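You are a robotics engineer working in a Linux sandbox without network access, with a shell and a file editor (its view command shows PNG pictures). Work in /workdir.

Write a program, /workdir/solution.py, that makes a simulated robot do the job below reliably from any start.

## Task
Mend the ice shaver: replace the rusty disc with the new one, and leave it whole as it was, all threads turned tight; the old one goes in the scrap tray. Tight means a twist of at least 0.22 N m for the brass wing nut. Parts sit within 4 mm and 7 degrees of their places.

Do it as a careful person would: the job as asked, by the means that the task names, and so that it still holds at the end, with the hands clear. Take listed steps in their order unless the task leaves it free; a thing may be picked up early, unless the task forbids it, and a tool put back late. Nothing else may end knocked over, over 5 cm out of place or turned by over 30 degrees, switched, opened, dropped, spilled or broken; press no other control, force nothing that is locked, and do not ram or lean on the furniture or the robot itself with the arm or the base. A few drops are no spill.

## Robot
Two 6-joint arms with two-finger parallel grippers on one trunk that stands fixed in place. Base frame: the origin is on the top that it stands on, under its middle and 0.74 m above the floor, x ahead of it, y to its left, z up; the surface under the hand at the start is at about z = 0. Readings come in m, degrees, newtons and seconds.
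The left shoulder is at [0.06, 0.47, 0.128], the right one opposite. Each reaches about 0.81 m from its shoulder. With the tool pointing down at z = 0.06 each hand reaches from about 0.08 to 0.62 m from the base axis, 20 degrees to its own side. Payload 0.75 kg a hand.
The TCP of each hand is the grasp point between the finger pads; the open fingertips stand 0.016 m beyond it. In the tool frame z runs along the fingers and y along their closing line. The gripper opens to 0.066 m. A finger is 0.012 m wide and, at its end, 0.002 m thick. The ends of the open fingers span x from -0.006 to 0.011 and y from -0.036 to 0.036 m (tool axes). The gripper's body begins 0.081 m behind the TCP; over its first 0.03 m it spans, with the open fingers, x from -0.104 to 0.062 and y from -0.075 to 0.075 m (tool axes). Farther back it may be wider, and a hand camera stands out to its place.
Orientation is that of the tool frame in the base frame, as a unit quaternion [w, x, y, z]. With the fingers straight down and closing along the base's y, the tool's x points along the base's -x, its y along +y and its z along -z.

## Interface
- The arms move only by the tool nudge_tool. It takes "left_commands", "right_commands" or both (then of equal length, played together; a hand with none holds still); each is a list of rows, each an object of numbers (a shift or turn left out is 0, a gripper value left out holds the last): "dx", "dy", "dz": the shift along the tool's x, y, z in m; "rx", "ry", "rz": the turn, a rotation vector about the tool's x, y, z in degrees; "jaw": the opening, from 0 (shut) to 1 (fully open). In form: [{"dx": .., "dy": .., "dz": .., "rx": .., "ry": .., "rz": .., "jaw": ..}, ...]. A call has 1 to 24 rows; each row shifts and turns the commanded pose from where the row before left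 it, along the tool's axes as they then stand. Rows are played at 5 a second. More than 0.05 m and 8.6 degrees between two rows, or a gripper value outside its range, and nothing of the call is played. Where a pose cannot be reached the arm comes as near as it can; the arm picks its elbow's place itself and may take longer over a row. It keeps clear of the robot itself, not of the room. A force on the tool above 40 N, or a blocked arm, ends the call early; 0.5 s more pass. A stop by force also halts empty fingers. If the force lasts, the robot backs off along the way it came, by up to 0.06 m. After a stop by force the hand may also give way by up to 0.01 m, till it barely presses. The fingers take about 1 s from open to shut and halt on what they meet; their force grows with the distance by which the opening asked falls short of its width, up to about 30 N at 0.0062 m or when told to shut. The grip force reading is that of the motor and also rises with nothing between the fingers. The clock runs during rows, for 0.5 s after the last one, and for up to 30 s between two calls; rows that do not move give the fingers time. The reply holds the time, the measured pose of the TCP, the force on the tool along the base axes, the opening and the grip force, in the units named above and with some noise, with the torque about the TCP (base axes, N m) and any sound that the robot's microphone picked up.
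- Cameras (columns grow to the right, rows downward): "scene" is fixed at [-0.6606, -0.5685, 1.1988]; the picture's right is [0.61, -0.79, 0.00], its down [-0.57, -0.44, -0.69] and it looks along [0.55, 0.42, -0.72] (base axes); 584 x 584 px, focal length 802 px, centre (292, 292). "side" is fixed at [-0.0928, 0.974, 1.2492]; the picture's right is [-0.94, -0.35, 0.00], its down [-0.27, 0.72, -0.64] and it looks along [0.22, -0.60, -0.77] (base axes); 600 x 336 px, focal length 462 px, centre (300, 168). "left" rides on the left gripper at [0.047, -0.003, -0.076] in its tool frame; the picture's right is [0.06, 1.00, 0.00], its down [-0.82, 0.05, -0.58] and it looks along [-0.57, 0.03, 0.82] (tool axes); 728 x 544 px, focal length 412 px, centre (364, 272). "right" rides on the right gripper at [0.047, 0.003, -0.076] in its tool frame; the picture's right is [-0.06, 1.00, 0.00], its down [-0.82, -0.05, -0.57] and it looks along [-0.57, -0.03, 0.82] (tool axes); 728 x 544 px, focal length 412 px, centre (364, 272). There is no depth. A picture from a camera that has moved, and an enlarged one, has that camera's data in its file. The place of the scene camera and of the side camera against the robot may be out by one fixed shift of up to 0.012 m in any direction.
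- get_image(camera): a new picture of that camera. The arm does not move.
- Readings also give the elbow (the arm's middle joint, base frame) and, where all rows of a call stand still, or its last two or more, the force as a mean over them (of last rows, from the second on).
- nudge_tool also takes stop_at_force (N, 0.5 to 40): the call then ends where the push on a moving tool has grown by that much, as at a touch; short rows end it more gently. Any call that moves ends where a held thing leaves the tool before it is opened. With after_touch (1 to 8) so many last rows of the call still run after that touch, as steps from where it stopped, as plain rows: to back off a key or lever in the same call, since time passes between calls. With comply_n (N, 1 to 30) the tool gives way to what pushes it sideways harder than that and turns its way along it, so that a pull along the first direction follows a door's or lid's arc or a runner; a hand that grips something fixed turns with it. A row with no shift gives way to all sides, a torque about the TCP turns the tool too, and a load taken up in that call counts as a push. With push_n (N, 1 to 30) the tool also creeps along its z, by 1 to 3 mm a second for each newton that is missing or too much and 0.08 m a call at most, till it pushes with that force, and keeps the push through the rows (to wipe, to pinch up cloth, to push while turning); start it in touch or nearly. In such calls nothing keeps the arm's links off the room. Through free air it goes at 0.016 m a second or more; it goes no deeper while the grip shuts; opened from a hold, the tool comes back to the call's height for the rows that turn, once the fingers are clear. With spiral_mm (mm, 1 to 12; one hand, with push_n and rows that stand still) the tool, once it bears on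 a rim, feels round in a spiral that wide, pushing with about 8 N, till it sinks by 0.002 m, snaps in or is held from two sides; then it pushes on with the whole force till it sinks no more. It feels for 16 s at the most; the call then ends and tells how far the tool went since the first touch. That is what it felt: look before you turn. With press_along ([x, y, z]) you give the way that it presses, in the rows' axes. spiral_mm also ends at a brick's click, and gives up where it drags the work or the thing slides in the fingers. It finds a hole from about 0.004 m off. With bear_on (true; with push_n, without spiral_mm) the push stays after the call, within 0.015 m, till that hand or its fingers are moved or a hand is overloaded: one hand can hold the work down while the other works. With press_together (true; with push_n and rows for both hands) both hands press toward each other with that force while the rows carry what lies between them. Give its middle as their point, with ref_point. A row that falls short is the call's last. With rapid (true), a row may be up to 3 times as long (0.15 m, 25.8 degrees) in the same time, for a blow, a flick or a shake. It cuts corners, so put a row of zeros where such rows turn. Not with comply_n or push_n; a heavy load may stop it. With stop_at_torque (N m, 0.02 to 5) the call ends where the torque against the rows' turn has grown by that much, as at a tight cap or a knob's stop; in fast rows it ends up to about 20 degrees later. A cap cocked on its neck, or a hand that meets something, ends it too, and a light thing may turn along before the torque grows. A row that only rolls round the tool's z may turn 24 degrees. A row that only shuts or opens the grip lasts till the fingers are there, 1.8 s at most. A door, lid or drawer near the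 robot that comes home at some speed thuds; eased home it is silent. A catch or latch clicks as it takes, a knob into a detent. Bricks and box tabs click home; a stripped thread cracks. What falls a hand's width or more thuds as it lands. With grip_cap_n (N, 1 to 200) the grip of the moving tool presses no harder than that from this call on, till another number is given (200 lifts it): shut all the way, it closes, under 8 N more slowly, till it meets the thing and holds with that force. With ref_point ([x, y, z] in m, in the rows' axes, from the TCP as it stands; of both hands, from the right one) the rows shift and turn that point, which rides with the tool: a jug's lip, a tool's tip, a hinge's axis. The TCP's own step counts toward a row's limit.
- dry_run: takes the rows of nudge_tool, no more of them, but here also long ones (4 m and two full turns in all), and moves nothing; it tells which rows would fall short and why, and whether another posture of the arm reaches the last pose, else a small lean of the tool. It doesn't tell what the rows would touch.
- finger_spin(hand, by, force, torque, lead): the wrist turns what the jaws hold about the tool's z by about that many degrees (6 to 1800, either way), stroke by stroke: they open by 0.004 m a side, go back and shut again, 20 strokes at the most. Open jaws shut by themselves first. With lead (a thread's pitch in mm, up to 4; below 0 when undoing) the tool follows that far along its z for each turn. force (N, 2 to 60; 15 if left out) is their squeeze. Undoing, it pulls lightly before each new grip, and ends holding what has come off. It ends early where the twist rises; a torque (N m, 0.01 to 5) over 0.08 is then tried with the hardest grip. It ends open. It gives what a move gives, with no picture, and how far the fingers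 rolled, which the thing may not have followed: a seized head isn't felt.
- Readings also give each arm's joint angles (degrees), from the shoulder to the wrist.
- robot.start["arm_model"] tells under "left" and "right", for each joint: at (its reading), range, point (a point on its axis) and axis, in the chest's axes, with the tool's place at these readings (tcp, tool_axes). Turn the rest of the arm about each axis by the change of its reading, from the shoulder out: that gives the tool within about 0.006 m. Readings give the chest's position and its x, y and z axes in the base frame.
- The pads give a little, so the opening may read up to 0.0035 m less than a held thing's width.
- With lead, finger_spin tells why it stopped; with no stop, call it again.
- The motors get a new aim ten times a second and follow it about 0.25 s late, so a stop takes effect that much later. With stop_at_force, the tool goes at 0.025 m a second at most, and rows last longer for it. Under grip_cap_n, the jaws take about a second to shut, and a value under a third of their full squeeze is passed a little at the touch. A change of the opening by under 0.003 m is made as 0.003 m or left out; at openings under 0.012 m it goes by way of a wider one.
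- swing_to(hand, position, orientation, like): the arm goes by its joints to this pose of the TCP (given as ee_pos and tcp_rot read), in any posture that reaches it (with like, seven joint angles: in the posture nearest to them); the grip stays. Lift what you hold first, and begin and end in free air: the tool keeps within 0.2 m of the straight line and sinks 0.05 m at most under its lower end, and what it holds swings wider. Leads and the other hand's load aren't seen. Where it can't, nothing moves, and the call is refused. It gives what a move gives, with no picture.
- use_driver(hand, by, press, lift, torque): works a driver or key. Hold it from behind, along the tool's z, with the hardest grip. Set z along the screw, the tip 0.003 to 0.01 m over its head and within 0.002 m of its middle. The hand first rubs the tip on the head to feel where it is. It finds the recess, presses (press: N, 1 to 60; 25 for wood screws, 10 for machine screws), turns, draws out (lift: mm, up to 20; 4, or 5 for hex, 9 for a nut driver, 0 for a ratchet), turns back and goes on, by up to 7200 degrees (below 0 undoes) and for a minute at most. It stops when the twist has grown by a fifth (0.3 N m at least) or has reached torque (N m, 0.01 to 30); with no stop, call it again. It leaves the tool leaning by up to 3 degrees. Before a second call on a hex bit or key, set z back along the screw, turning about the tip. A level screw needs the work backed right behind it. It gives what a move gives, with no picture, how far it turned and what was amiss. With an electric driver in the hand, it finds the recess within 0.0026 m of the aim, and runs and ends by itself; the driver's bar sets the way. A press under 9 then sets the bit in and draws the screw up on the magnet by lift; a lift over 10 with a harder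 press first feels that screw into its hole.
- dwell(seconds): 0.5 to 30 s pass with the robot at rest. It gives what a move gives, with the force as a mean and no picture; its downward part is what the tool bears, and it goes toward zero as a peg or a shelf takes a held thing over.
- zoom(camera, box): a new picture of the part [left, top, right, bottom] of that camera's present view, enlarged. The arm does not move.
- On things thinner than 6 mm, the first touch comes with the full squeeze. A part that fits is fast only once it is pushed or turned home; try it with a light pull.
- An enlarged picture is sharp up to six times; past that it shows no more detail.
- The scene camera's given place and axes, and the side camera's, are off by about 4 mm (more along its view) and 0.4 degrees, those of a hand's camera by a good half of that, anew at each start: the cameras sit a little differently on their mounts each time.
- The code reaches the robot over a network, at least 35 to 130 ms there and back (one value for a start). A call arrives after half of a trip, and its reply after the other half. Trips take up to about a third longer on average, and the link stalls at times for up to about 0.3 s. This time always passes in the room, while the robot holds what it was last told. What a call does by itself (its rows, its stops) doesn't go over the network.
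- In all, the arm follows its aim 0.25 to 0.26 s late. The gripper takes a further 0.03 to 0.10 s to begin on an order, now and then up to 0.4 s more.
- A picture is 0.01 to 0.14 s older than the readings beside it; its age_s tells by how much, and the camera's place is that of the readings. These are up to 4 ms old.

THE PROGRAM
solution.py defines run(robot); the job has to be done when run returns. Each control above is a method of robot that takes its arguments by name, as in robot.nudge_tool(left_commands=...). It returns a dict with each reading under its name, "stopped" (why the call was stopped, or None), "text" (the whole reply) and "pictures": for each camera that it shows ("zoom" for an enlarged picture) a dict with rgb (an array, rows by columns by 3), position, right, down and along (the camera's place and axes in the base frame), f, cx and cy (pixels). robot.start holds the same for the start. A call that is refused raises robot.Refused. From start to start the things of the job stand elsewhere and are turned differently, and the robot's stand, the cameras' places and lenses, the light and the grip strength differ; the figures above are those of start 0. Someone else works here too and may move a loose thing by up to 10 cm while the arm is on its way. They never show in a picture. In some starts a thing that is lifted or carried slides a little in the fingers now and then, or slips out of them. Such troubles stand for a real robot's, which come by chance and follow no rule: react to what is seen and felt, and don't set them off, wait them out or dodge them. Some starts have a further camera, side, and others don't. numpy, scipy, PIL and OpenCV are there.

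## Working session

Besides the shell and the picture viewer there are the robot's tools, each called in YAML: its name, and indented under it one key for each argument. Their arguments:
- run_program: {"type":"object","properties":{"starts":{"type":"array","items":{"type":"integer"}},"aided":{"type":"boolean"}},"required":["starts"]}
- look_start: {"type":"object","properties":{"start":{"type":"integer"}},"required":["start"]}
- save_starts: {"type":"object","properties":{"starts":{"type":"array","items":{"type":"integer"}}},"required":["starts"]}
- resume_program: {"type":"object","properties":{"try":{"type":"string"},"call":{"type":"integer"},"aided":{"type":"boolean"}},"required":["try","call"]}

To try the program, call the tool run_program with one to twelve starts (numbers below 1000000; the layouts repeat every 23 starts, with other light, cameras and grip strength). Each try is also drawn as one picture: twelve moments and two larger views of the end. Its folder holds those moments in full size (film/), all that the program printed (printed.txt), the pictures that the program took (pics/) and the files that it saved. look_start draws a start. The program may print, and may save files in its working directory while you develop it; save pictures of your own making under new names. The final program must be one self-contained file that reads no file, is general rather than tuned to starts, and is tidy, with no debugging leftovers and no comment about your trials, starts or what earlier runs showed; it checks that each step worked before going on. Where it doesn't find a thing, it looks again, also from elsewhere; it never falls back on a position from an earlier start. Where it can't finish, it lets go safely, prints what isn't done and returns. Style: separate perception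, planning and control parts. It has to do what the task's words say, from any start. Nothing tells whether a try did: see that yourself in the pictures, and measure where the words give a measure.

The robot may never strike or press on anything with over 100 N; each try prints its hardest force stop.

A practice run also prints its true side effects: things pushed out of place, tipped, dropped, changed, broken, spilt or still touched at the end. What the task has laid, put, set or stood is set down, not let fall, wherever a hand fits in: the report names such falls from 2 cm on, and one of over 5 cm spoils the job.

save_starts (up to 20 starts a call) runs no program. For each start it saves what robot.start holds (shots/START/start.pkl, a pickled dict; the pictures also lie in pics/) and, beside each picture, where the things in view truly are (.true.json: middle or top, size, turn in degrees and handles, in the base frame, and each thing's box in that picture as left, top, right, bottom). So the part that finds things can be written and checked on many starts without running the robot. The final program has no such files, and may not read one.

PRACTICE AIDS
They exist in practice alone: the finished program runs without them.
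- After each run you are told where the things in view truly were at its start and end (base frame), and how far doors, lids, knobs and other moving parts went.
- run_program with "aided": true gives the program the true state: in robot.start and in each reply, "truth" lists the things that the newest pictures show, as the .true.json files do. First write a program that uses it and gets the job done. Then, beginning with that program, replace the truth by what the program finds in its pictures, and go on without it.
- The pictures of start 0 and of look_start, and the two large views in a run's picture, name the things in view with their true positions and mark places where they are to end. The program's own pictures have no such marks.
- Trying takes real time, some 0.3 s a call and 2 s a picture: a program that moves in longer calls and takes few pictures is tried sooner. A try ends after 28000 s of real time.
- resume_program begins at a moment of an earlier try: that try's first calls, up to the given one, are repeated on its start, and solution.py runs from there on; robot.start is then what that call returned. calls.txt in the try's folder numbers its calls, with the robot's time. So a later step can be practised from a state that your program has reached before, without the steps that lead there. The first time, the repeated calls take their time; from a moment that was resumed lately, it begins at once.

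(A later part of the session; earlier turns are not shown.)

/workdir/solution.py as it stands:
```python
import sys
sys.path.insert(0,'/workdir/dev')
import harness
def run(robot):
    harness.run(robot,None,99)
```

```bash
cd /workdir && ./lg 022_start6 310 337 260; ./lg 022_start6 362 374 260; echo; ./lg 022_start8 640 672 260;  echo; ./lg 022_start9 500 520 260; echo; ./lg 022_start7 490 545 230 | head -24
```

```text
  [ 311   448] measure l cross bar  (-0.1 0.1 150.0 y0.1 t0.5) true(0 0 150 y0 t0) err(-0.2 0.2 0.1 y0) dT [-0.2  0.2  0.4  0.0 -0.1 -0.0] dW [ 0.2 -0.1 -0.0] | frame 0.88/415 bar 0.87/446 spind 0.88/209 drum 0.98/363 disc 0.87/11 0.5s
  [ 313   450] settle 2 [ 0.1  0.4  1.4 -0.1 -0.0  0.3]
  [ 316   453] feel_to True (-0.9 -2.4 172.8 h-89.7 t0.5) F[ 0.2 -1.6  4.7] lagz [-1.3 -0.3  0.2] Fz [ 4.9  3.9  4.7] xy [ 0.6 -0.4]
  [ 317   453] settle 1 [ 0.2 -0.2  0.1  0.0 -0.1 -0.3]
  [ 318   455] jaws 27.7 (-0.6 -2.3 170.4 h-89.5 t0.3) F[ 1.1  1.4  0.4]
  [ 321   460] measure l cross bar  (-1.2 0.1 208.2 y-0.0 t0.7) true(-1 -1 207 y0 t1) err(-0.2 1.0 0.2 y-0) grip (0.0 -2.9 19.7 h-89.7 t0.2) dT [-0.0 -0.3 -0.3  0.0 -0.0 -0.0] dW [-0.1 -0.0  0.1] | frame 0.89/467 bar 0.88/531 spind 0.87/147 drum 1.00/371 disc 
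  [ 322   460] check_load l cross bar  (-1.2 0.1 208.2 y-0.0 t0.6) true(-1 -1 207 y0 t1) err(-0.2 1.0 0.3 y-0) grip (-0.0 -2.9 19.7 h-89.7 t0.2) | bar 0.88/336 0.3s
  [ 322   460] parking (-119.1 237.6 -2.1 y-120.3 t0.0) 0.1s
  [ 326   471] travel l (-121.6 239.1 67.6 h150.0 t0.2) 4 calls miss [-1.9  0.3  0.8  0.1  0.3 -0.5] 0.2s
  [ 327   471] check_load l cross bar  (-116.9 237.3 47.3 y-119.7 t0.4) true(-117 238 47 y-120 t0) err(-0.0 -0.7 0.4 y0) grip (-0.0 -3.1 19.5 h-89.7 t0.2) | bar 0.93/336 0.2s
  [ 329   473] settle 1 [-1.3 -0.1  0.4 -0.4  0.3  0.2]
  [ 331   475] feel_to False (-120.4 239.4 24.7 h149.8 t0.3) F[-0.3  1.0  0.1] lagz [-2.2 -4.6] Fz [ 1.2  0.1] xy [-1.4 -0.2]
    the cross bar did not touch down where it should
  [ 337   480] feel_to True (-118.4 240.2 75.2 h149.5 t0.7) F[ -0.2  -1.4 -11.9] lagz [-7.1 -4.0 -6.4 -7.2 -6.4] Fz [-11.8 -11.9 -11.7 -10.0 -11.9] xy [ 0.1  0.5]
  [ 365   503] feel_to True (-120.5 238.2 76.7 h150.0 t0.4) F[ -0.8  -1.3 -11.0] lagz [-7.4 -4.3 -7.8 -4.3 -7.7] Fz [-13.9  -7.1 -11.0  -7.6 -11.0] xy [ 1.8  3.1]
  [ 366   503] check_load l cross bar  (-117.7 236.7 51.2 y-120.1 t0.5) true(-118 237 51 y-120 t0) err(0.2 -0.4 -0.7 y-0) grip (-0.0 -3.1 25.5 h-89.9 t0.1) | bar 0.90/325 0.2s
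  [ 366   503] parking (-119.1 237.6 -2.1 y59.9 t0.0) 0.1s
  [ 369   519] travel l (-116.4 236.1 73.4 h-30.0 t0.1) 3 calls miss [ 1.2  7.1 -8.9  1.5 -0.8  2.4] 0.2s
  [ 370   519] check_load l cross bar FAIL (-120.5 230.1 56.8 y57.5 t1.6) true(-123 232 3 y12 t39) err(2.6 -1.6 6.9 y45) grip (-0.0 -3.1 25.5 h-89.9 t0.1) | 0.20 0.30 0.32 0.30 0.30 /246 0.3s
    the cross bar is not seen in the fingers

  [ 641   864] settle 2 [-1.1  0.3 -0.3  0.2  0.1  0.3]
  [ 645   867] feel_to True (245.6 365.8 50.3 h-90.0 t0.1) F[ 0.7 -0.5  3.8] lagz [ 0.1  0.6  0.6  0.1] Fz [ 3.9  4.2  3.9  3.8] xy [ 0.0  0.6]
  [ 652   873] settle 7 [-0.2  0.3 -0.6  0.1  0.3  0.2]
  [ 653   874] jaws 1.8 (246.0 366.0 49.2 h-90.4 t0.3) F[ 0.2  0.5  0.1]
  [ 654   877] STOPPED stopped in row 6 (left hand): the held thing left the tool; the commanded pose is now the measured one | time_s: 876.8 / left_ee_pos: [0.3751, 0.4157, 0.1025] / left_tcp_rot: [0.015, 0.702, 0.712, -0.01] / left_force: [-2.2, 0.3, -1.8] /
    stopped in row 6 (left hand): the held thing left the tool; the commanded pose is now the measured one
  [ 659   881] feel_to True (252.0 361.6 144.4 h-90.9 t2.3) F[ 1.8  0.4 -5.6] lagz [-2.6 -1.9 -1.4 -2.2] Fz [-4.9 -5.6 -5.6 -5.6] xy [-5.1  3.6]
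  [ 663   890] travel l (48.6 -3.4 164.8 h-90.2 t0.3) 4 calls miss [-0.4 -0.5  0.2 -0.4  0.1  0.2] 0.2s
  [ 665   890] measure l ice drum FAIL (0.8 1.0 113.5 y-0.3 t0.5) true(193 370 0 y-1 t0) err(-192.3 -369.1 113.4 y1) grip (48.6 -3.4 50.8 h-90.2 t0.3) dT [ 0.2 -0.1 -0.2  0.0 -0.1 -0.1] dW [-0.7  0.1 -0.1] | 0.65 0.32 0.32 0.33 0.35 /480 1.4s
    the ice drum is not seen at the shaver
  [ 671   897] feel_to True (50.9 -4.1 204.6 h-90.6 t0.9) F[ 0.3  0.0 -4.6] lagz [-0.9  0.1  0.8 -0.5 -1.2] Fz [-5.6 -4.4 -4.5 -4.9 -4.6] xy [-0.9  1.7]

  [ 500   700] feel_to False (81.8 -366.2 26.7 h90.0 t1.2) F[-1.1 -1.6 22.7] lagz [ 0.4  0.4 -1.4 -3.4 -4.5 -5.2] Fz [  1.5   2.2   6.3  17.2  18.9  22.7] xy [-0.7 -1.0]
  [ 503   703] locate r rusty disc False (82.1 -368.7 3.1 y-179.8 t1.2) true(75 -368 4 y-180 t0) err(7.0 -0.9 -1.3 y0) | disc 0.38/325 0.3s
    the rusty disc is not where it was
  [ 510   709] feel_to True (84.1 -370.8 113.2 h91.0 t2.0) F[ 1.6  1.4 -6.6] lagz [ 0.8 -1.2 -0.6 -0.2  0.4] Fz [-6.4 -5.4 -4.8 -6.0 -6.6] xy [ 0.7  2.3]
  [ 512   712] travel l (-6.1 159.6 329.0 h-70.0 t0.0) 2 calls miss [ 0.3 -1.2 -2.5 -0.0 -0.1 -0.1] 0.1s
  [ 514   715] travel r (81.1 -420.1 160.4 h90.0 t0.0) 2 calls miss [ 0.0  0.6 -0.9 -0.4 -0.1 -0.7] 0.1s
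  [ 515   715] locate r scrap tray True (80.1 -371.8 1.7 y0.2 t0.2) true(80 -370 0 y0 t0) err(0.1 -1.7 1.7 y0) | tray 0.81/228 0.2s
  [ 518   719] travel r (81.8 -366.1 116.7 h90.2 t1.2) 2 calls miss [-0.0  0.3 -0.4 -0.1 -0.3  0.2] 0.1s
  [ 519   719] locate r rusty disc False (82.1 -368.7 3.1 y-179.8 t1.2) true(75 -368 4 y-180 t0) err(7.0 -0.9 -1.3 y0) | disc 0.37/20 0.3s

  [ 490   700] locate r rusty disc False (81.7 -368.8 3.5 y179.9 t0.4) true(73 -369 4 y179 t0) err(8.6 0.1 -0.9 y1) | disc 0.15/27 0.3s
    the rusty disc is not where it was
  [ 497   706] feel_to True (83.3 -364.3 114.1 h89.0 t1.5) F[ 1.0  0.9 -7.2] lagz [-0.9 -0.7 -0.6 -0.1  0.5] Fz [-7.7 -7.9 -7.7 -6.4 -7.2] xy [ 2.0 -0.4]
  [ 499   709] travel l (51.3 160.8 328.7 h-70.0 t0.0) 2 calls miss [ 0.2  0.1 -0.4  0.1  0.1  0.2] 0.1s
  [ 501   712] travel r (80.6 -420.6 161.8 h90.0 t0.0) 2 calls miss [ 2.6 -0.3 -2.4 -0.5 -0.1 -0.9] 0.1s
  [ 502   712] locate r scrap tray True (80.6 -372.1 1.5 y0.2 t1.0) true(80 -370 0 y0 t0) err(0.6 -1.9 1.4 y0) | tray 0.74/232 0.2s
  [ 505   716] travel r (81.6 -366.0 117.1 h89.9 t0.4) 2 calls miss [-1.1 -2.3 -1.1  0.2  0.1  0.0] 0.1s
  [ 506   716] locate r rusty disc False (81.7 -368.8 3.5 y179.9 t0.4) true(73 -369 4 y179 t0) err(8.6 0.1 -0.9 y1) | disc 0.21/20 0.3s
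  [ 509   716] spot  rusty disc False (81.7 -368.8 3.5 y179.9 t0.4) true(73 -369 4 y179 t0) err(8.6 0.1 -0.9 y1) |  0.2s
  [ 509   716] spot  rusty disc False (81.7 -368.8 3.5 y179.9 t0.4) true(73 -369 4 y179 t0) err(8.6 0.1 -0.9 y1) |  0.4s
  [ 509   716] spot  rusty disc False (81.7 -368.8 3.5 y179.9 t0.4) true(73 -369 4 y179 t0) err(8.6 0.1 -0.9 y1) |  0.2s
  [ 511   723] travel r (60.4 -362.4 335.1 h70.0 t0.0) 2 calls miss [ 3.5 -0.5 -0.0  0.1  0.1 -0.7] 0.1s
  [ 514   723] spot  rusty disc False (81.7 -368.8 3.5 y179.9 t0.4) true(73 -369 4 y179 t0) err(8.6 0.1 -0.9 y1) |  0.2s
  [ 514   723] spot  rusty disc True (210.1 -1044.1 -0.0 y7.2 t0.0) true(73 -369 4 y179 t0) err(137.1 -675.1 -4.4 y8) | 0.46 0.52 0.46 0.46 0.62 0.56 0.58 0.59 0.49 0.46 0.61 0.52 0.59 /27 1.0s
  [ 517   736] travel r (210.4 -1047.1 113.5 h-82.8 t0.0) 3 calls miss [-3.1 -0.7 -0.7 -0.3  0.7 -0.4] 0.3s
  [ 518   736] locate r rusty disc False (210.1 -1044.1 -0.0 y7.2 t0.0) true(73 -369 4 y179 t0) err(137.1 -675.1 -4.4 y8) | disc 0.13/289 0.3s
  [ 521   749] travel r (60.4 -362.4 335.1 h130.0 t0.0) 3 calls miss [-0.7  1.3 -2.6  0.1  1.5  0.5] 0.2s
  [ 524   749] spot  rusty disc False (210.1 -1044.1 -0.0 y7.2 t0.0) true(73 -369 4 y179 t0) err(137.1 -675.1 -4.4 y8) |  0.3s
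  [ 524   749] spot  rusty disc False (210.1 -1044.1 -0.0 y7.2 t0.0) true(73 -369 4 y179 t0) err(137.1 -675.1 -4.4 y8) | 0.43 0.40 0.48 0.48 0.39 0.49 0.55 0.43 0.44 0.37 0.48 0.45 0.41 /31 0.9s
  [ 524   749] spot  rusty disc False (210.1 -1044.1 -0.0 y7.2 t0.0) true(73 -369 4 y179 t0) err(137.1 -675.1 -4.4 y8) |  0.3s
  [ 525   756] travel r (184.6 -476.1 335.1 h25.0 t0.0) 1 calls miss [ 0.7 -0.5  0.3 -0.2  0.4  0.1] 0.1s
  [ 528   756] spot  rusty disc False (210.1 -1044.1 -0.0 y7.2 t0.0) true(73 -369 4 y179 t0) err(137.1 -675.1 -4.4 y8) |  0.2s
  [ 528   756] spot  rusty disc True (200.2 -1047.2 -0.2 y-19.8 t0.0) true(73 -369 4 y179 t0) err(127.2 -678.2 -4.6 y-19) | 0.44 0.46 0.55 0.58 0.50 0.42 0.44 0.45 0.64 0.56 0.52 0.58 0.44 /33 0.9s
  [ 531   766] travel r (199.2 -1050.0 113.3 h-109.8 t0.0) 3 calls miss [-3.0 -1.5  0.3 -0.3  0.4 -0.6] 0.2s
```

```bash
cd /workdir && ls && wc -l src/*.py && cat build.py && cat src/00_head.py src/10_geom.py src/15_chain.py src/20_shapes.py
```

```text
build.py
dev
exp
lg
pics
runs
shots
solution.py
src
start0
tools
   25 src/00_head.py
  198 src/10_geom.py
   48 src/15_chain.py
  179 src/20_shapes.py
  343 src/30_vision.py
   75 src/40_calib.py
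  236 src/45_bench.py
  169 src/50_plan.py
  220 src/60_arm.py
  308 src/70_worker.py
  181 src/80_job.py
 1982 total
"""build.py final | dev [state.pkl [last step]]"""
import sys,glob
code=''.join(open(f).read() for f in sorted(glob.glob('/workdir/src/*.py')))
compile(code,'sol','exec')
open('/workdir/dev/sol.py','w').write(code)
if sys.argv[1]=='final': open('/workdir/solution.py','w').write(code)
else:
    state=sys.argv[2] if len(sys.argv)>2 and sys.argv[2]!='-' else None
    last=(int(sys.argv[3]) if sys.argv[3].isdigit() else sys.argv[3]) if len(sys.argv)>3 else 99
    open('/workdir/solution.py','w').write(f"import sys\nsys.path.insert(0,'/workdir/dev')\nimport harness\ndef run(robot):\n    harness.run(robot,{state!r},{last!r})\n")
print(len(code.splitlines()),'lines')
"""Replace the rusty disc of a hand-cranked ice shaver.

The left hand takes the shaver apart, lays the parts out on the table, fits the
new disc and builds everything up again; the right hand bins the old disc.
The arms' readings are too coarse for these fits, so each grip and each fit is
guided by the hand's camera: drawings of the parts are matched to its pictures.

Sections: geometry, drawings, perception, planning, control, the job.
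Lengths are in metres, angles in degrees, and a pose is a 4 x 4 matrix.
"""
import copy
from collections import namedtuple
from functools import partial

import cv2
import numpy as np
from scipy.spatial import ConvexHull
from scipy.spatial.transform import Rotation

MM = 0.001
UP = np.array([0.0, 0.0, 1.0])


class Failure(Exception):
    """A step did not work."""


# =============================================================================
# Geometry
# =============================================================================

def turn(vector):
    """Rotation matrix of a rotation vector."""
    return cv2.Rodrigues(np.radians(np.asarray(vector, float)))[0]


def turn_vector(matrix):
    return Rotation.from_matrix(matrix).as_rotvec(degrees=True)


def pose(position=(0, 0, 0), rotation=None, yaw=0.0):
    result = np.eye(4)
    result[:3, :3] = turn(yaw * UP) if rotation is None else rotation
    result[:3, 3] = position
    return result


def down(yaw, lean=0.0):
    """The tool pointing down, or leaning, with its camera looking along yaw."""
    return turn(yaw * UP) @ turn([0, -lean, 0]) @ np.diag([-1.0, 1, -1])


def inverse(frame):
    return pose(-frame[:3, :3].T @ frame[:3, 3], frame[:3, :3].T)


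def apply(frame, points):
    return np.asarray(points) @ frame[:3, :3].T + frame[:3, 3]


def shifted(frame, offset):
    return pose(offset) @ frame


def raised(frame, height):
    return shifted(frame, height * UP)


def motion(twist, pivot):
    """The rigid motion that turns by twist[3:] about pivot and shifts by twist[:3]."""
    rotation = turn(twist[3:])
    return pose(pivot + twist[:3] - rotation @ pivot, rotation)


def difference(goal, frame):
    """Shift and turn, along the world's axes, that take frame to goal."""
    return np.r_[goal[:3, 3] - frame[:3, 3], turn_vector(goal[:3, :3] @ frame[:3, :3].T)]


def yaw_of(frame):
    return float(np.degrees(np.arctan2(frame[1, 0] - frame[0, 1], frame[0, 0] + frame[1, 1])))


def heading_of(tool):
    return yaw_of(tool @ np.diag([-1, 1, -1, 1]))


def tilt_of(frame):
    return float(np.degrees(np.arccos(np.clip(frame[2, 2], -1, 1))))


def position(frame):
    return frame[:3, 3]


def height_of(frame):
    return float(frame[2, 3])


def wrap(angle, period=360.0):
    return (angle + period / 2) % period - period / 2


def norm(vector):
    return float(np.linalg.norm(vector))


def unit(vectors):
    return vectors / np.maximum(np.linalg.norm(vectors, axis=-1, keepdims=True), 1e-12)


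def grid(centre, reach, step):
    """Points on a level square grid, within reach of centre."""
    ticks = np.arange(-int(reach / step), int(reach / step) + 1) * step
    offsets = np.stack(np.meshgrid(ticks, ticks, 0.0), -1).reshape(-1, 3)
    return centre + offsets[np.linalg.norm(offsets, axis=1) <= reach * 1.01]


def sample_segments(starts, ends, spacing):
    """Points and directions at about even spacing along straight segments."""
    spans = ends - starts
    counts = np.maximum(1, np.round(np.linalg.norm(spans, axis=1) / spacing)).astype(int)
    index = np.repeat(np.arange(len(counts)), counts)
    rank = np.arange(counts.sum()) - np.repeat(np.cumsum(counts) - counts, counts)
    share = (rank + 0.5) / counts[index]
    return starts[index] + share[:, None] * spans[index], unit(spans)[index]


class Hull:
    """A convex solid, given by its corners."""

    def __init__(self, corners, material, trust=1.0):
        self.corners = np.asarray(corners, float)
        self.material, self.trust = material, trust
        hull = ConvexHull(self.corners)
        self.planes = hull.equations[np.unique(hull.equations.round(5), axis=0, return_index=True)[1]]
        pairs = set()
        for facet, neighbours in enumerate(hull.neighbors):
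            for corner, other in enumerate(neighbours):
                if hull.equations[facet, :3] @ hull.equations[other, :3] < 0.99:
                    pairs.add(tuple(sorted(np.delete(hull.simplices[facet], corner))))
        self.pairs = np.array(sorted(pairs))
        self.centre = (self.corners.min(0) + self.corners.max(0)) / 2
        self.radius = np.linalg.norm(self.corners - self.centre, axis=1).max()

    def edges(self, eye, spacing):
        return sample_segments(self.corners[self.pairs[:, 0]], self.corners[self.pairs[:, 1]], spacing)

    def hit(self, eye, rays):
        """Distance to the solid along each ray (inf for a miss) and the normal there."""
        slope = rays @ self.planes[:, :3].T + 1e-15
        reach = -(self.planes[:, :3] @ eye + self.planes[:, 3]) / slope
        entries = np.where(slope < 0, reach, -np.inf)
        entry, leave = entries.max(1), np.where(slope > 0, reach, np.inf).min(1)
        return np.where((entry < leave) & (entry > 0), entry, np.inf), self.planes[entries.argmax(1), :3]


class Tube:
    """An upright cylinder, optionally bored, and optionally slotted along x."""

    def __init__(self, outer, low, high, material, inner=0.0, at=(0, 0), slot=0.0, trust=1.0):
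        self.outer, self.inner, self.low, self.high, self.slot = outer, inner, low, high, slot
        self.material, self.trust = material, trust
        self.at = np.array([at[0], at[1], 0.0])
        self.centre = self.at + UP * (low + high) / 2
        self.radius = np.hypot(outer, (high - low) / 2)
        ring = np.radians(np.arange(0, 360, 22.5))
        self.corners = self.at + np.array([[outer * np.cos(a), outer * np.sin(a), z]
                                           for a in ring for z in (low, high)])

    def edges(self, eye, spacing):
        points, tangents, starts, ends = [], [], [], []
        for radius in (self.outer, self.inner)[:1 + (self.inner > 0)]:
            count = max(12, int(2 * np.pi * radius / spacing))
            angle = (np.arange(count) + 0.5) * 2 * np.pi / count
            angle = angle[np.abs(radius * np.sin(angle)) >= self.slot / 2]
            for z in (self.low, self.high):
                points.append(np.c_[radius * np.cos(angle), radius * np.sin(angle), np.full(len(angle), z)])
                tangents.append(np.c_[-np.sin(angle), np.cos(angle), 0 * angle])
        x, y, _ = eye - self.at
        if np.hypot(x, y) > self.outer * 1.02:
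            for side in (-1, 1):
                angle = np.arctan2(y, x) + side * np.arccos(self.outer / np.hypot(x, y))
                rim = (self.outer + 2e-5) * np.array([np.cos(angle), np.sin(angle), 0])
                if abs(rim[1]) >= self.slot / 2:
                    starts.append(rim + self.low * UP)
                    ends.append(rim + self.high * UP)
        if self.slot:
            near, far = (np.sqrt(r ** 2 - self.slot ** 2 / 4) for r in (self.inner, self.outer))
            for sx in (-1, 1):
                for sy in (-1, 1):
                    face = [[sx * r, sy * self.slot / 2, z] for r, z in
                            ((near, self.low), (far, self.low), (far, self.high), (near, self.high))]
                    starts += face
                    ends += face[1:] + face[:1]
        if starts:
            straight = sample_segments(np.array(starts), np.array(ends), spacing)
            points.append(straight[0])
            tangents.append(straight[1])
        return np.vstack(points) + self.at, np.vstack(tangents)

    def hit(self, eye, rays):
        eye = eye - self.at
        flat = (rays[:, :2] ** 2).sum(1) + 1e-15
        middle = -(rays[:, :2] @ eye[:2]) / flat
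        miss = eye[:2] @ eye[:2] - middle ** 2 * flat
        with np.errstate(invalid="ignore"):
            options = [(np.where(rays[:, 2] < 0, self.high, self.low) - eye[2]) / (rays[:, 2] + 1e-15),
                       middle - np.sqrt((self.outer ** 2 - miss) / flat),
                       middle + np.sqrt((self.inner ** 2 - miss) / flat)]
            if self.slot:
                options.append((np.sign(rays[:, 1]) * self.slot / 2 - eye[1]) / (rays[:, 1] + 1e-15))
            reach = np.array(options)
            spots = eye + reach[..., None] * rays
            radius = np.hypot(spots[..., 0], spots[..., 1])
            solid = ((reach > 0) & (radius < self.outer + 1e-7) & (radius > self.inner - 1e-7)
                     & (spots[..., 2] > self.low - 1e-7) & (spots[..., 2] < self.high + 1e-7)
                     & (np.abs(spots[..., 1]) > self.slot / 2 - 1e-7))
        reach = np.where(solid, reach, np.inf)
        face, each = reach.argmin(0), np.arange(len(rays))
        outward = unit(np.nan_to_num(spots[face, each]) * [1, 1, 0])
        normals = np.array([-np.sign(rays) * UP, outward, -outward, -np.sign(rays) * [0, 1, 0]])
        return reach[face, each], normals[face, each]


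class Chain:
    """The six joints of an arm, as the robot itself reckons them."""

    JOINTS = [0, 1, 3, 4, 5, 6]

    def __init__(self, model, chest):
        self.rest = np.array(model["at"])[self.JOINTS]
        self.limits = np.array(model["range"])[self.JOINTS].T + [[4], [-4]]
        self.points = np.array(model["point"])[self.JOINTS] + chest
        self.axes = unit(np.array(model["axis"])[self.JOINTS])
        self.tip = pose(model["tcp"] + chest, Rotation.from_matrix(np.transpose(model["tool_axes"])).as_matrix())

    def links(self, joints):
        """The tool's pose, and a point on each joint's axis with that axis."""
        frame, points, axes = np.eye(4), [], []
        for point, axis, angle in zip(self.points, self.axes, joints - self.rest):
            points.append(apply(frame, point))
            axes.append(frame[:3, :3] @ axis)
            frame = frame @ motion(np.r_[0, 0, 0, axis * angle], point)
        return frame @ self.tip, np.array(points), np.array(axes)

    def tool(self, joints):
        return self.links(joints)[0]


WEIGHTS = np.repeat([1 / MM, 1.0], 3)


def twists(points, axes, at):
    """The shift of a point and the turn, per degree of each joint."""
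    return np.r_[np.radians(np.cross(axes, at - points)).T, axes.T]


def solve_joints(links, goal, joints, limits=(-np.inf, np.inf)):
    """The joint angles near the given ones that reach goal; at a limit, the lean gives way."""
    for _ in range(20):
        tool, points, axes = links(joints)
        matrix, miss = WEIGHTS[:, None] * twists(points, axes, tool[:3, 3]), WEIGHTS * difference(goal, tool)
        free = np.ones(6, bool)
        for _ in range(2):
            step = np.linalg.solve(matrix.T @ matrix * np.outer(free, free) + 1e-3 * np.eye(6), free * (matrix.T @ miss))
            free &= ~((joints <= limits[0]) & (step < 0) | (joints >= limits[1]) & (step > 0))
        joints = np.clip(joints + step / max(1, np.abs(step).max() / 25), *limits)
        if np.abs(step).max() < 0.02:
            break
    return joints


# =============================================================================
# Drawings of the things and of the robot
# =============================================================================

WOOD, RED, DARK, WHITE, STEEL, BRASS, RUST, BROWN, HOLE, GREEN, FINGER = range(11)
COLOURS = np.array([(195, 155, 95), (145, 28, 28), (45, 43, 42), (190, 185, 170), (150, 148, 142),
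                    (190, 150, 35), (120, 80, 55), (85, 40, 20), (0, 0, 0), (50, 125, 80), (18, 17, 15)], float)

# Mean and spread of log(red / green), log(green / blue) and log(green), against the table's wood.
TINTS = {WOOD: ((0, 0, -0.15), (0.05, 0.06, 0.4)), RED: ((1.0, -0.25, -1.2), (0.27, 0.14, 0.6)),
         DARK: ((-0.14, -0.32, -1.5), (0.12, 0.13, 0.4)), WHITE: ((-0.16, -0.35, 0.1), (0.06, 0.07, 0.45)),
         STEEL: ((-0.16, -0.35, 0), (0.06, 0.07, 0.45)), BRASS: ((0.2, 0.75, -0.7), (0.3, 0.25, 0.9)),
         RUST: ((0.35, 0.04, -0.85), (0.08, 0.13, 0.45)), GREEN: ((-0.65, -0.1, -0.3), (0.08, 0.08, 0.45))}


def expected_contrast():
    """Direction of the colour change between two materials; zero where gloss makes it unsure."""
    table = unit(COLOURS[None] - COLOURS[:, None])
    unsure = [(STEEL, WHITE), (BRASS, WOOD), (STEEL, BRASS), (DARK, FINGER), (DARK, BROWN), (RED, BROWN)]
    for one, other in unsure + [(HOLE, material) for material in range(len(COLOURS))]:
        table[one, other] = table[other, one] = 0
    for grey in (STEEL, WHITE):
        table[WOOD, grey] = unit(np.array([-0.6, -0.1, 0.8]))
        table[grey, WOOD] = -table[WOOD, grey]
    return table


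def expected_clarity():
    """How far an edge between two materials can be relied on."""
    table = 1 - 0.6 * np.eye(len(COLOURS))
    table[FINGER, FINGER] = 0
    table[FINGER, DARK] = table[DARK, FINGER] = 0.3
    return table


CONTRAST, CLARITY = expected_contrast(), expected_clarity()


def box(xs, ys, zs, material, trust=1.0):
    return Hull([(x, y, z) for x in xs for y in ys for z in zs], material, trust)


def block(xs, ys, zs, material, trust=1.0):
    """A box, in millimetres."""
    return box(*(np.array(span) * MM for span in (xs, ys, zs)), material, trust)


def lathe(outer, low, high, material, inner=0.0, at=(0, 0), slot=0.0, trust=1.0):
    """A tube, in millimetres."""
    return Tube(outer * MM, low * MM, high * MM, material, inner * MM, np.array(at) * MM, slot * MM, trust)


SIDES = (-1, 1)
POST = 78


def draw_frame():
    solids = [block((46.1, 64.3), (-65, 65), (0, 5.8), RED), lathe(66, 70.5, 81.5, RED, inner=44.1),
              lathe(60.1, 81.5, 93.9, RED, inner=51.9, slot=18), lathe(44, 52, 70.4, STEEL, trust=0)]
    for s in SIDES:
        solids += [block((-64.5, 64.5), (s * 65, s * 97.7), (0, 6), RED),
                   block((-13.5, 13.5), (s * 64, s * 89.9), (6, 81.2), RED),
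                   lathe(8.8, 81.2, 150, RED, at=(0, s * POST)), lathe(3.7, 150, 166.5, STEEL, at=(0, s * POST)),
                   lathe(3, 166.5, 169.2, STEEL, at=(0, s * POST))]
        solids += [lathe(4.5, 6, 6.5, STEEL, at=(t * 47.5, s * 81.5)) for t in SIDES]
    return solids


def draw_disc(material):
    solids = [lathe(50, 0, 4, material), lathe(8, 4, 17.2, material)]
    solids += [block((s * 49, s * 60), (-5.7, 5.7), (0, 4), material) for s in SIDES]
    blade = block((12.9, 41), (3.9, 5.9), (3, 4.1), HOLE).corners
    return solids + [Hull(blade @ turn((9.35 + angle) * UP).T, HOLE) for angle in range(0, 360, 60)]


def draw_drum():
    return [lathe(50.1, 0, 51.8, WHITE, inner=46)] + [
        lathe(50.2, z - 0.9, z + 0.9, DARK, inner=49) for z in (15, 37)]


def draw_spindle():
    solids = [lathe(44.6, 9, 13, STEEL), lathe(6, 13, 93, STEEL), block((-3.55, 3.55), (-3.55, 3.55), (93, 108.9), STEEL)]
    return solids + [lathe(2, 0, 9, STEEL, at=turn(angle * UP)[:2, 0] * 30, trust=0) for angle in range(0, 360, 90)]


def draw_bar():
    return [block((-13.9, 13.9), (-91.9, 91.9), (0, 11.9), RED), lathe(12.6, 11.9, 26.1, BRASS, inner=7.3)] + [
        lathe(4.8, 11.8, 12, HOLE, at=(0, s * POST)) for s in SIDES]


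def draw_nut():
    wing = [(6, 1.9), (16.85, 7.75), (19.8, 15.35), (16.9, 22.4), (11.05, 21.6), (6, 9)]
    return [lathe(8.1, 0, 10.7, BRASS, inner=4.8)] + [
        Hull(np.array([(t * 1.7, s * y, z) for y, z in wing for t in SIDES]) * MM, BRASS) for s in SIDES]


def draw_wheel():
    solids = [lathe(49.9, 2, 11.4, DARK, inner=40.3), lathe(7.8, 11.4, 38.5, BROWN, at=(0, -41.9), trust=0.3)]
    for s in SIDES:
        solids += [block((s * 4.45, s * 13.5), (-13.5, 13.5), (0, 17.6), DARK),
                   block((-4.45, 4.45), (s * 4.45, s * 13.5), (0, 17.6), DARK),
                   block((s * 13.5, s * 41), (-4.5, 4.5), (4, 9.2), DARK),
                   block((-4.5, 4.5), (s * 13.5, s * 41), (4, 9.2), DARK)]
    return solids


def draw_finger(side):
    """One finger in the tool's axes, with the jaws shut."""
    blade = [(x, y, z) for x, z in ((8.4, 16.1), (-1.7, 16.0)) for y in (0, 1.5)]
    blade += [(x, y, z) for x, z in ((20.5, -45.2), (-23.6, -45.8)) for y in (6.07, 29)]
    root = [(x, y, z) for y in (5.5, 24) for x, z in ((25, -45), (30, -49), (32, -57), (30, -72), (-17, -72), (-17, -45))]
    return [Hull(np.array(corners) * [1, side, 1] * MM, FINGER, trust) for corners, trust in ((blade, 1), (root, 0))]


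def draw_tray():
    solids = [block((-72, 72), (-77, 77), (0, 4), GREEN, trust=0)]
    for s in SIDES:
        solids += [block((s * 72, s * 75), (-70, 70), (0, 22), GREEN), block((-65, 65), (s * 77, s * 80), (0, 22), GREEN)]
    return solids


def draw_leaflet():
    def prism(section, half, trust):
        return Hull(np.array([(x, s * half, z) for x, z in section for s in SIDES]) * MM, WHITE, trust)
    return [prism([(-96, 1), (-95, 0), (57, 264), (58, 263)], 210, 1), prism([(-94, 0), (96, 0), (57, 258)], 205, 0)]


def draw_mast():
    """The camera mast, in the base frame."""
    pole = [lathe(24, z, z + 1, DARK, at=(x, 0)).corners for x, z in ((-3, 80), (-168, 580))]
    return [lathe(46, 0, 45, STEEL, trust=0), lathe(36, 45, 90, DARK, trust=0), Hull(np.vstack(pole), DARK, 0)]


def draw_limbs(joints):
    """An arm's links, between the given points."""
    knob = block((-28, 28), (-28, 28), (-28, 28), DARK).corners
    return [Hull(np.vstack([knob + one, knob + other]), DARK, 0) for one, other in zip(joints, joints[1:])]


FRAME = draw_frame()
FINGERS = {side: draw_finger(side) for side in SIDES}
PALM = [block((-25, 25), (-75, 75), (-110, -79), DARK, 0), block((-104, -25), (-32, 32), (-120, -81), DARK, 0),
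        block((25, 70), (-25, 25), (-110, -64), DARK, 0)]
PEDESTAL = [lathe(108, 0, 20, DARK, trust=0), lathe(62, 20, 160, DARK, trust=0),
            block((-180, 0), (-55, 55), (0, 45), DARK, trust=0)]

HEADING = -90  # of the hand while it works on the shaver
STROKE = (-135, 45)  # the headings between which it turns a nut


def grips(x, y, z, step):
    """Poses of the tool on a part, the best first; the offsets, in millimetres, are those at heading 0."""
    turns = sorted(wrap(np.arange(0, 360, step)), key=lambda angle: (abs(wrap(angle, 180)), abs(angle)))
    return [pose(yaw=HEADING + angle) @ pose(np.array([x, y, z]) * MM, down(0)) for angle in turns]


# period: the span of turns in which it looks different (the leaflet faces the robot); home: its pose in
# the shaver; opening and width: the jaws before and after gripping it; entry: its height over home where
# it comes free; mate: the loose part that it has to meet, and gate: the height by which it has met it.
Part = namedtuple("Part", "solids period home grips opening width entry mate gate", defaults=(None,) * 7)

WHEEL, BAR, SPINDLE, DRUM = "hand wheel", "cross bar", "press spindle", "ice drum"
OLD_DISC, NEW_DISC, NUTS = "rusty disc", "new disc", ("left wing nut", "right wing nut")
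SHAVER, TRAY, LEAFLET, MAST = "shaver's frame", "scrap tray", "leaflet", "mast"
STACK = (DRUM, SPINDLE, BAR, *NUTS, WHEEL)  # what lies over the disc, from the bottom up

PARTS = {
    WHEEL: Part(draw_wheel(), 360, pose(0.185 * UP), grips(3, 0, 28, 180), 0.045, 0.0264, 0.016, SPINDLE, 0.009),
    BAR: Part(draw_bar(), 180, pose(0.150 * UP), grips(3, 0, 21, 180), 0.05, 0.0277, 0.051, SPINDLE, 0.027),
    SPINDLE: Part(draw_spindle(), 90, pose(0.092 * UP), grips(3, 0, 111.5, 90), 0.03, 0.0075, 0.046, DRUM, 0.028),
    DRUM: Part(draw_drum(), 15, pose(0.086 * UP), grips(3, 48.2, 50, 15), 0.03, 0.002, 0.008),
    TRAY: Part(draw_tray(), 180), LEAFLET: Part(draw_leaflet(), 90)}
PARTS.update({name: Part(draw_disc(material), 180, pose(0.082 * UP), grips(3, 0, 23.5, 15), 0.04, 0.0154, 0.012)
              for name, material in ((OLD_DISC, RUST), (NEW_DISC, STEEL))})
PARTS.update({name: Part(draw_nut(), 180, pose((0, side * POST * MM, 0.1622)), grips(0, 0, 19.5, 180),
                         0.053, 0.0155, 0.007) for name, side in zip(NUTS, (1, -1))})
PITCH = 1.2 * MM
```

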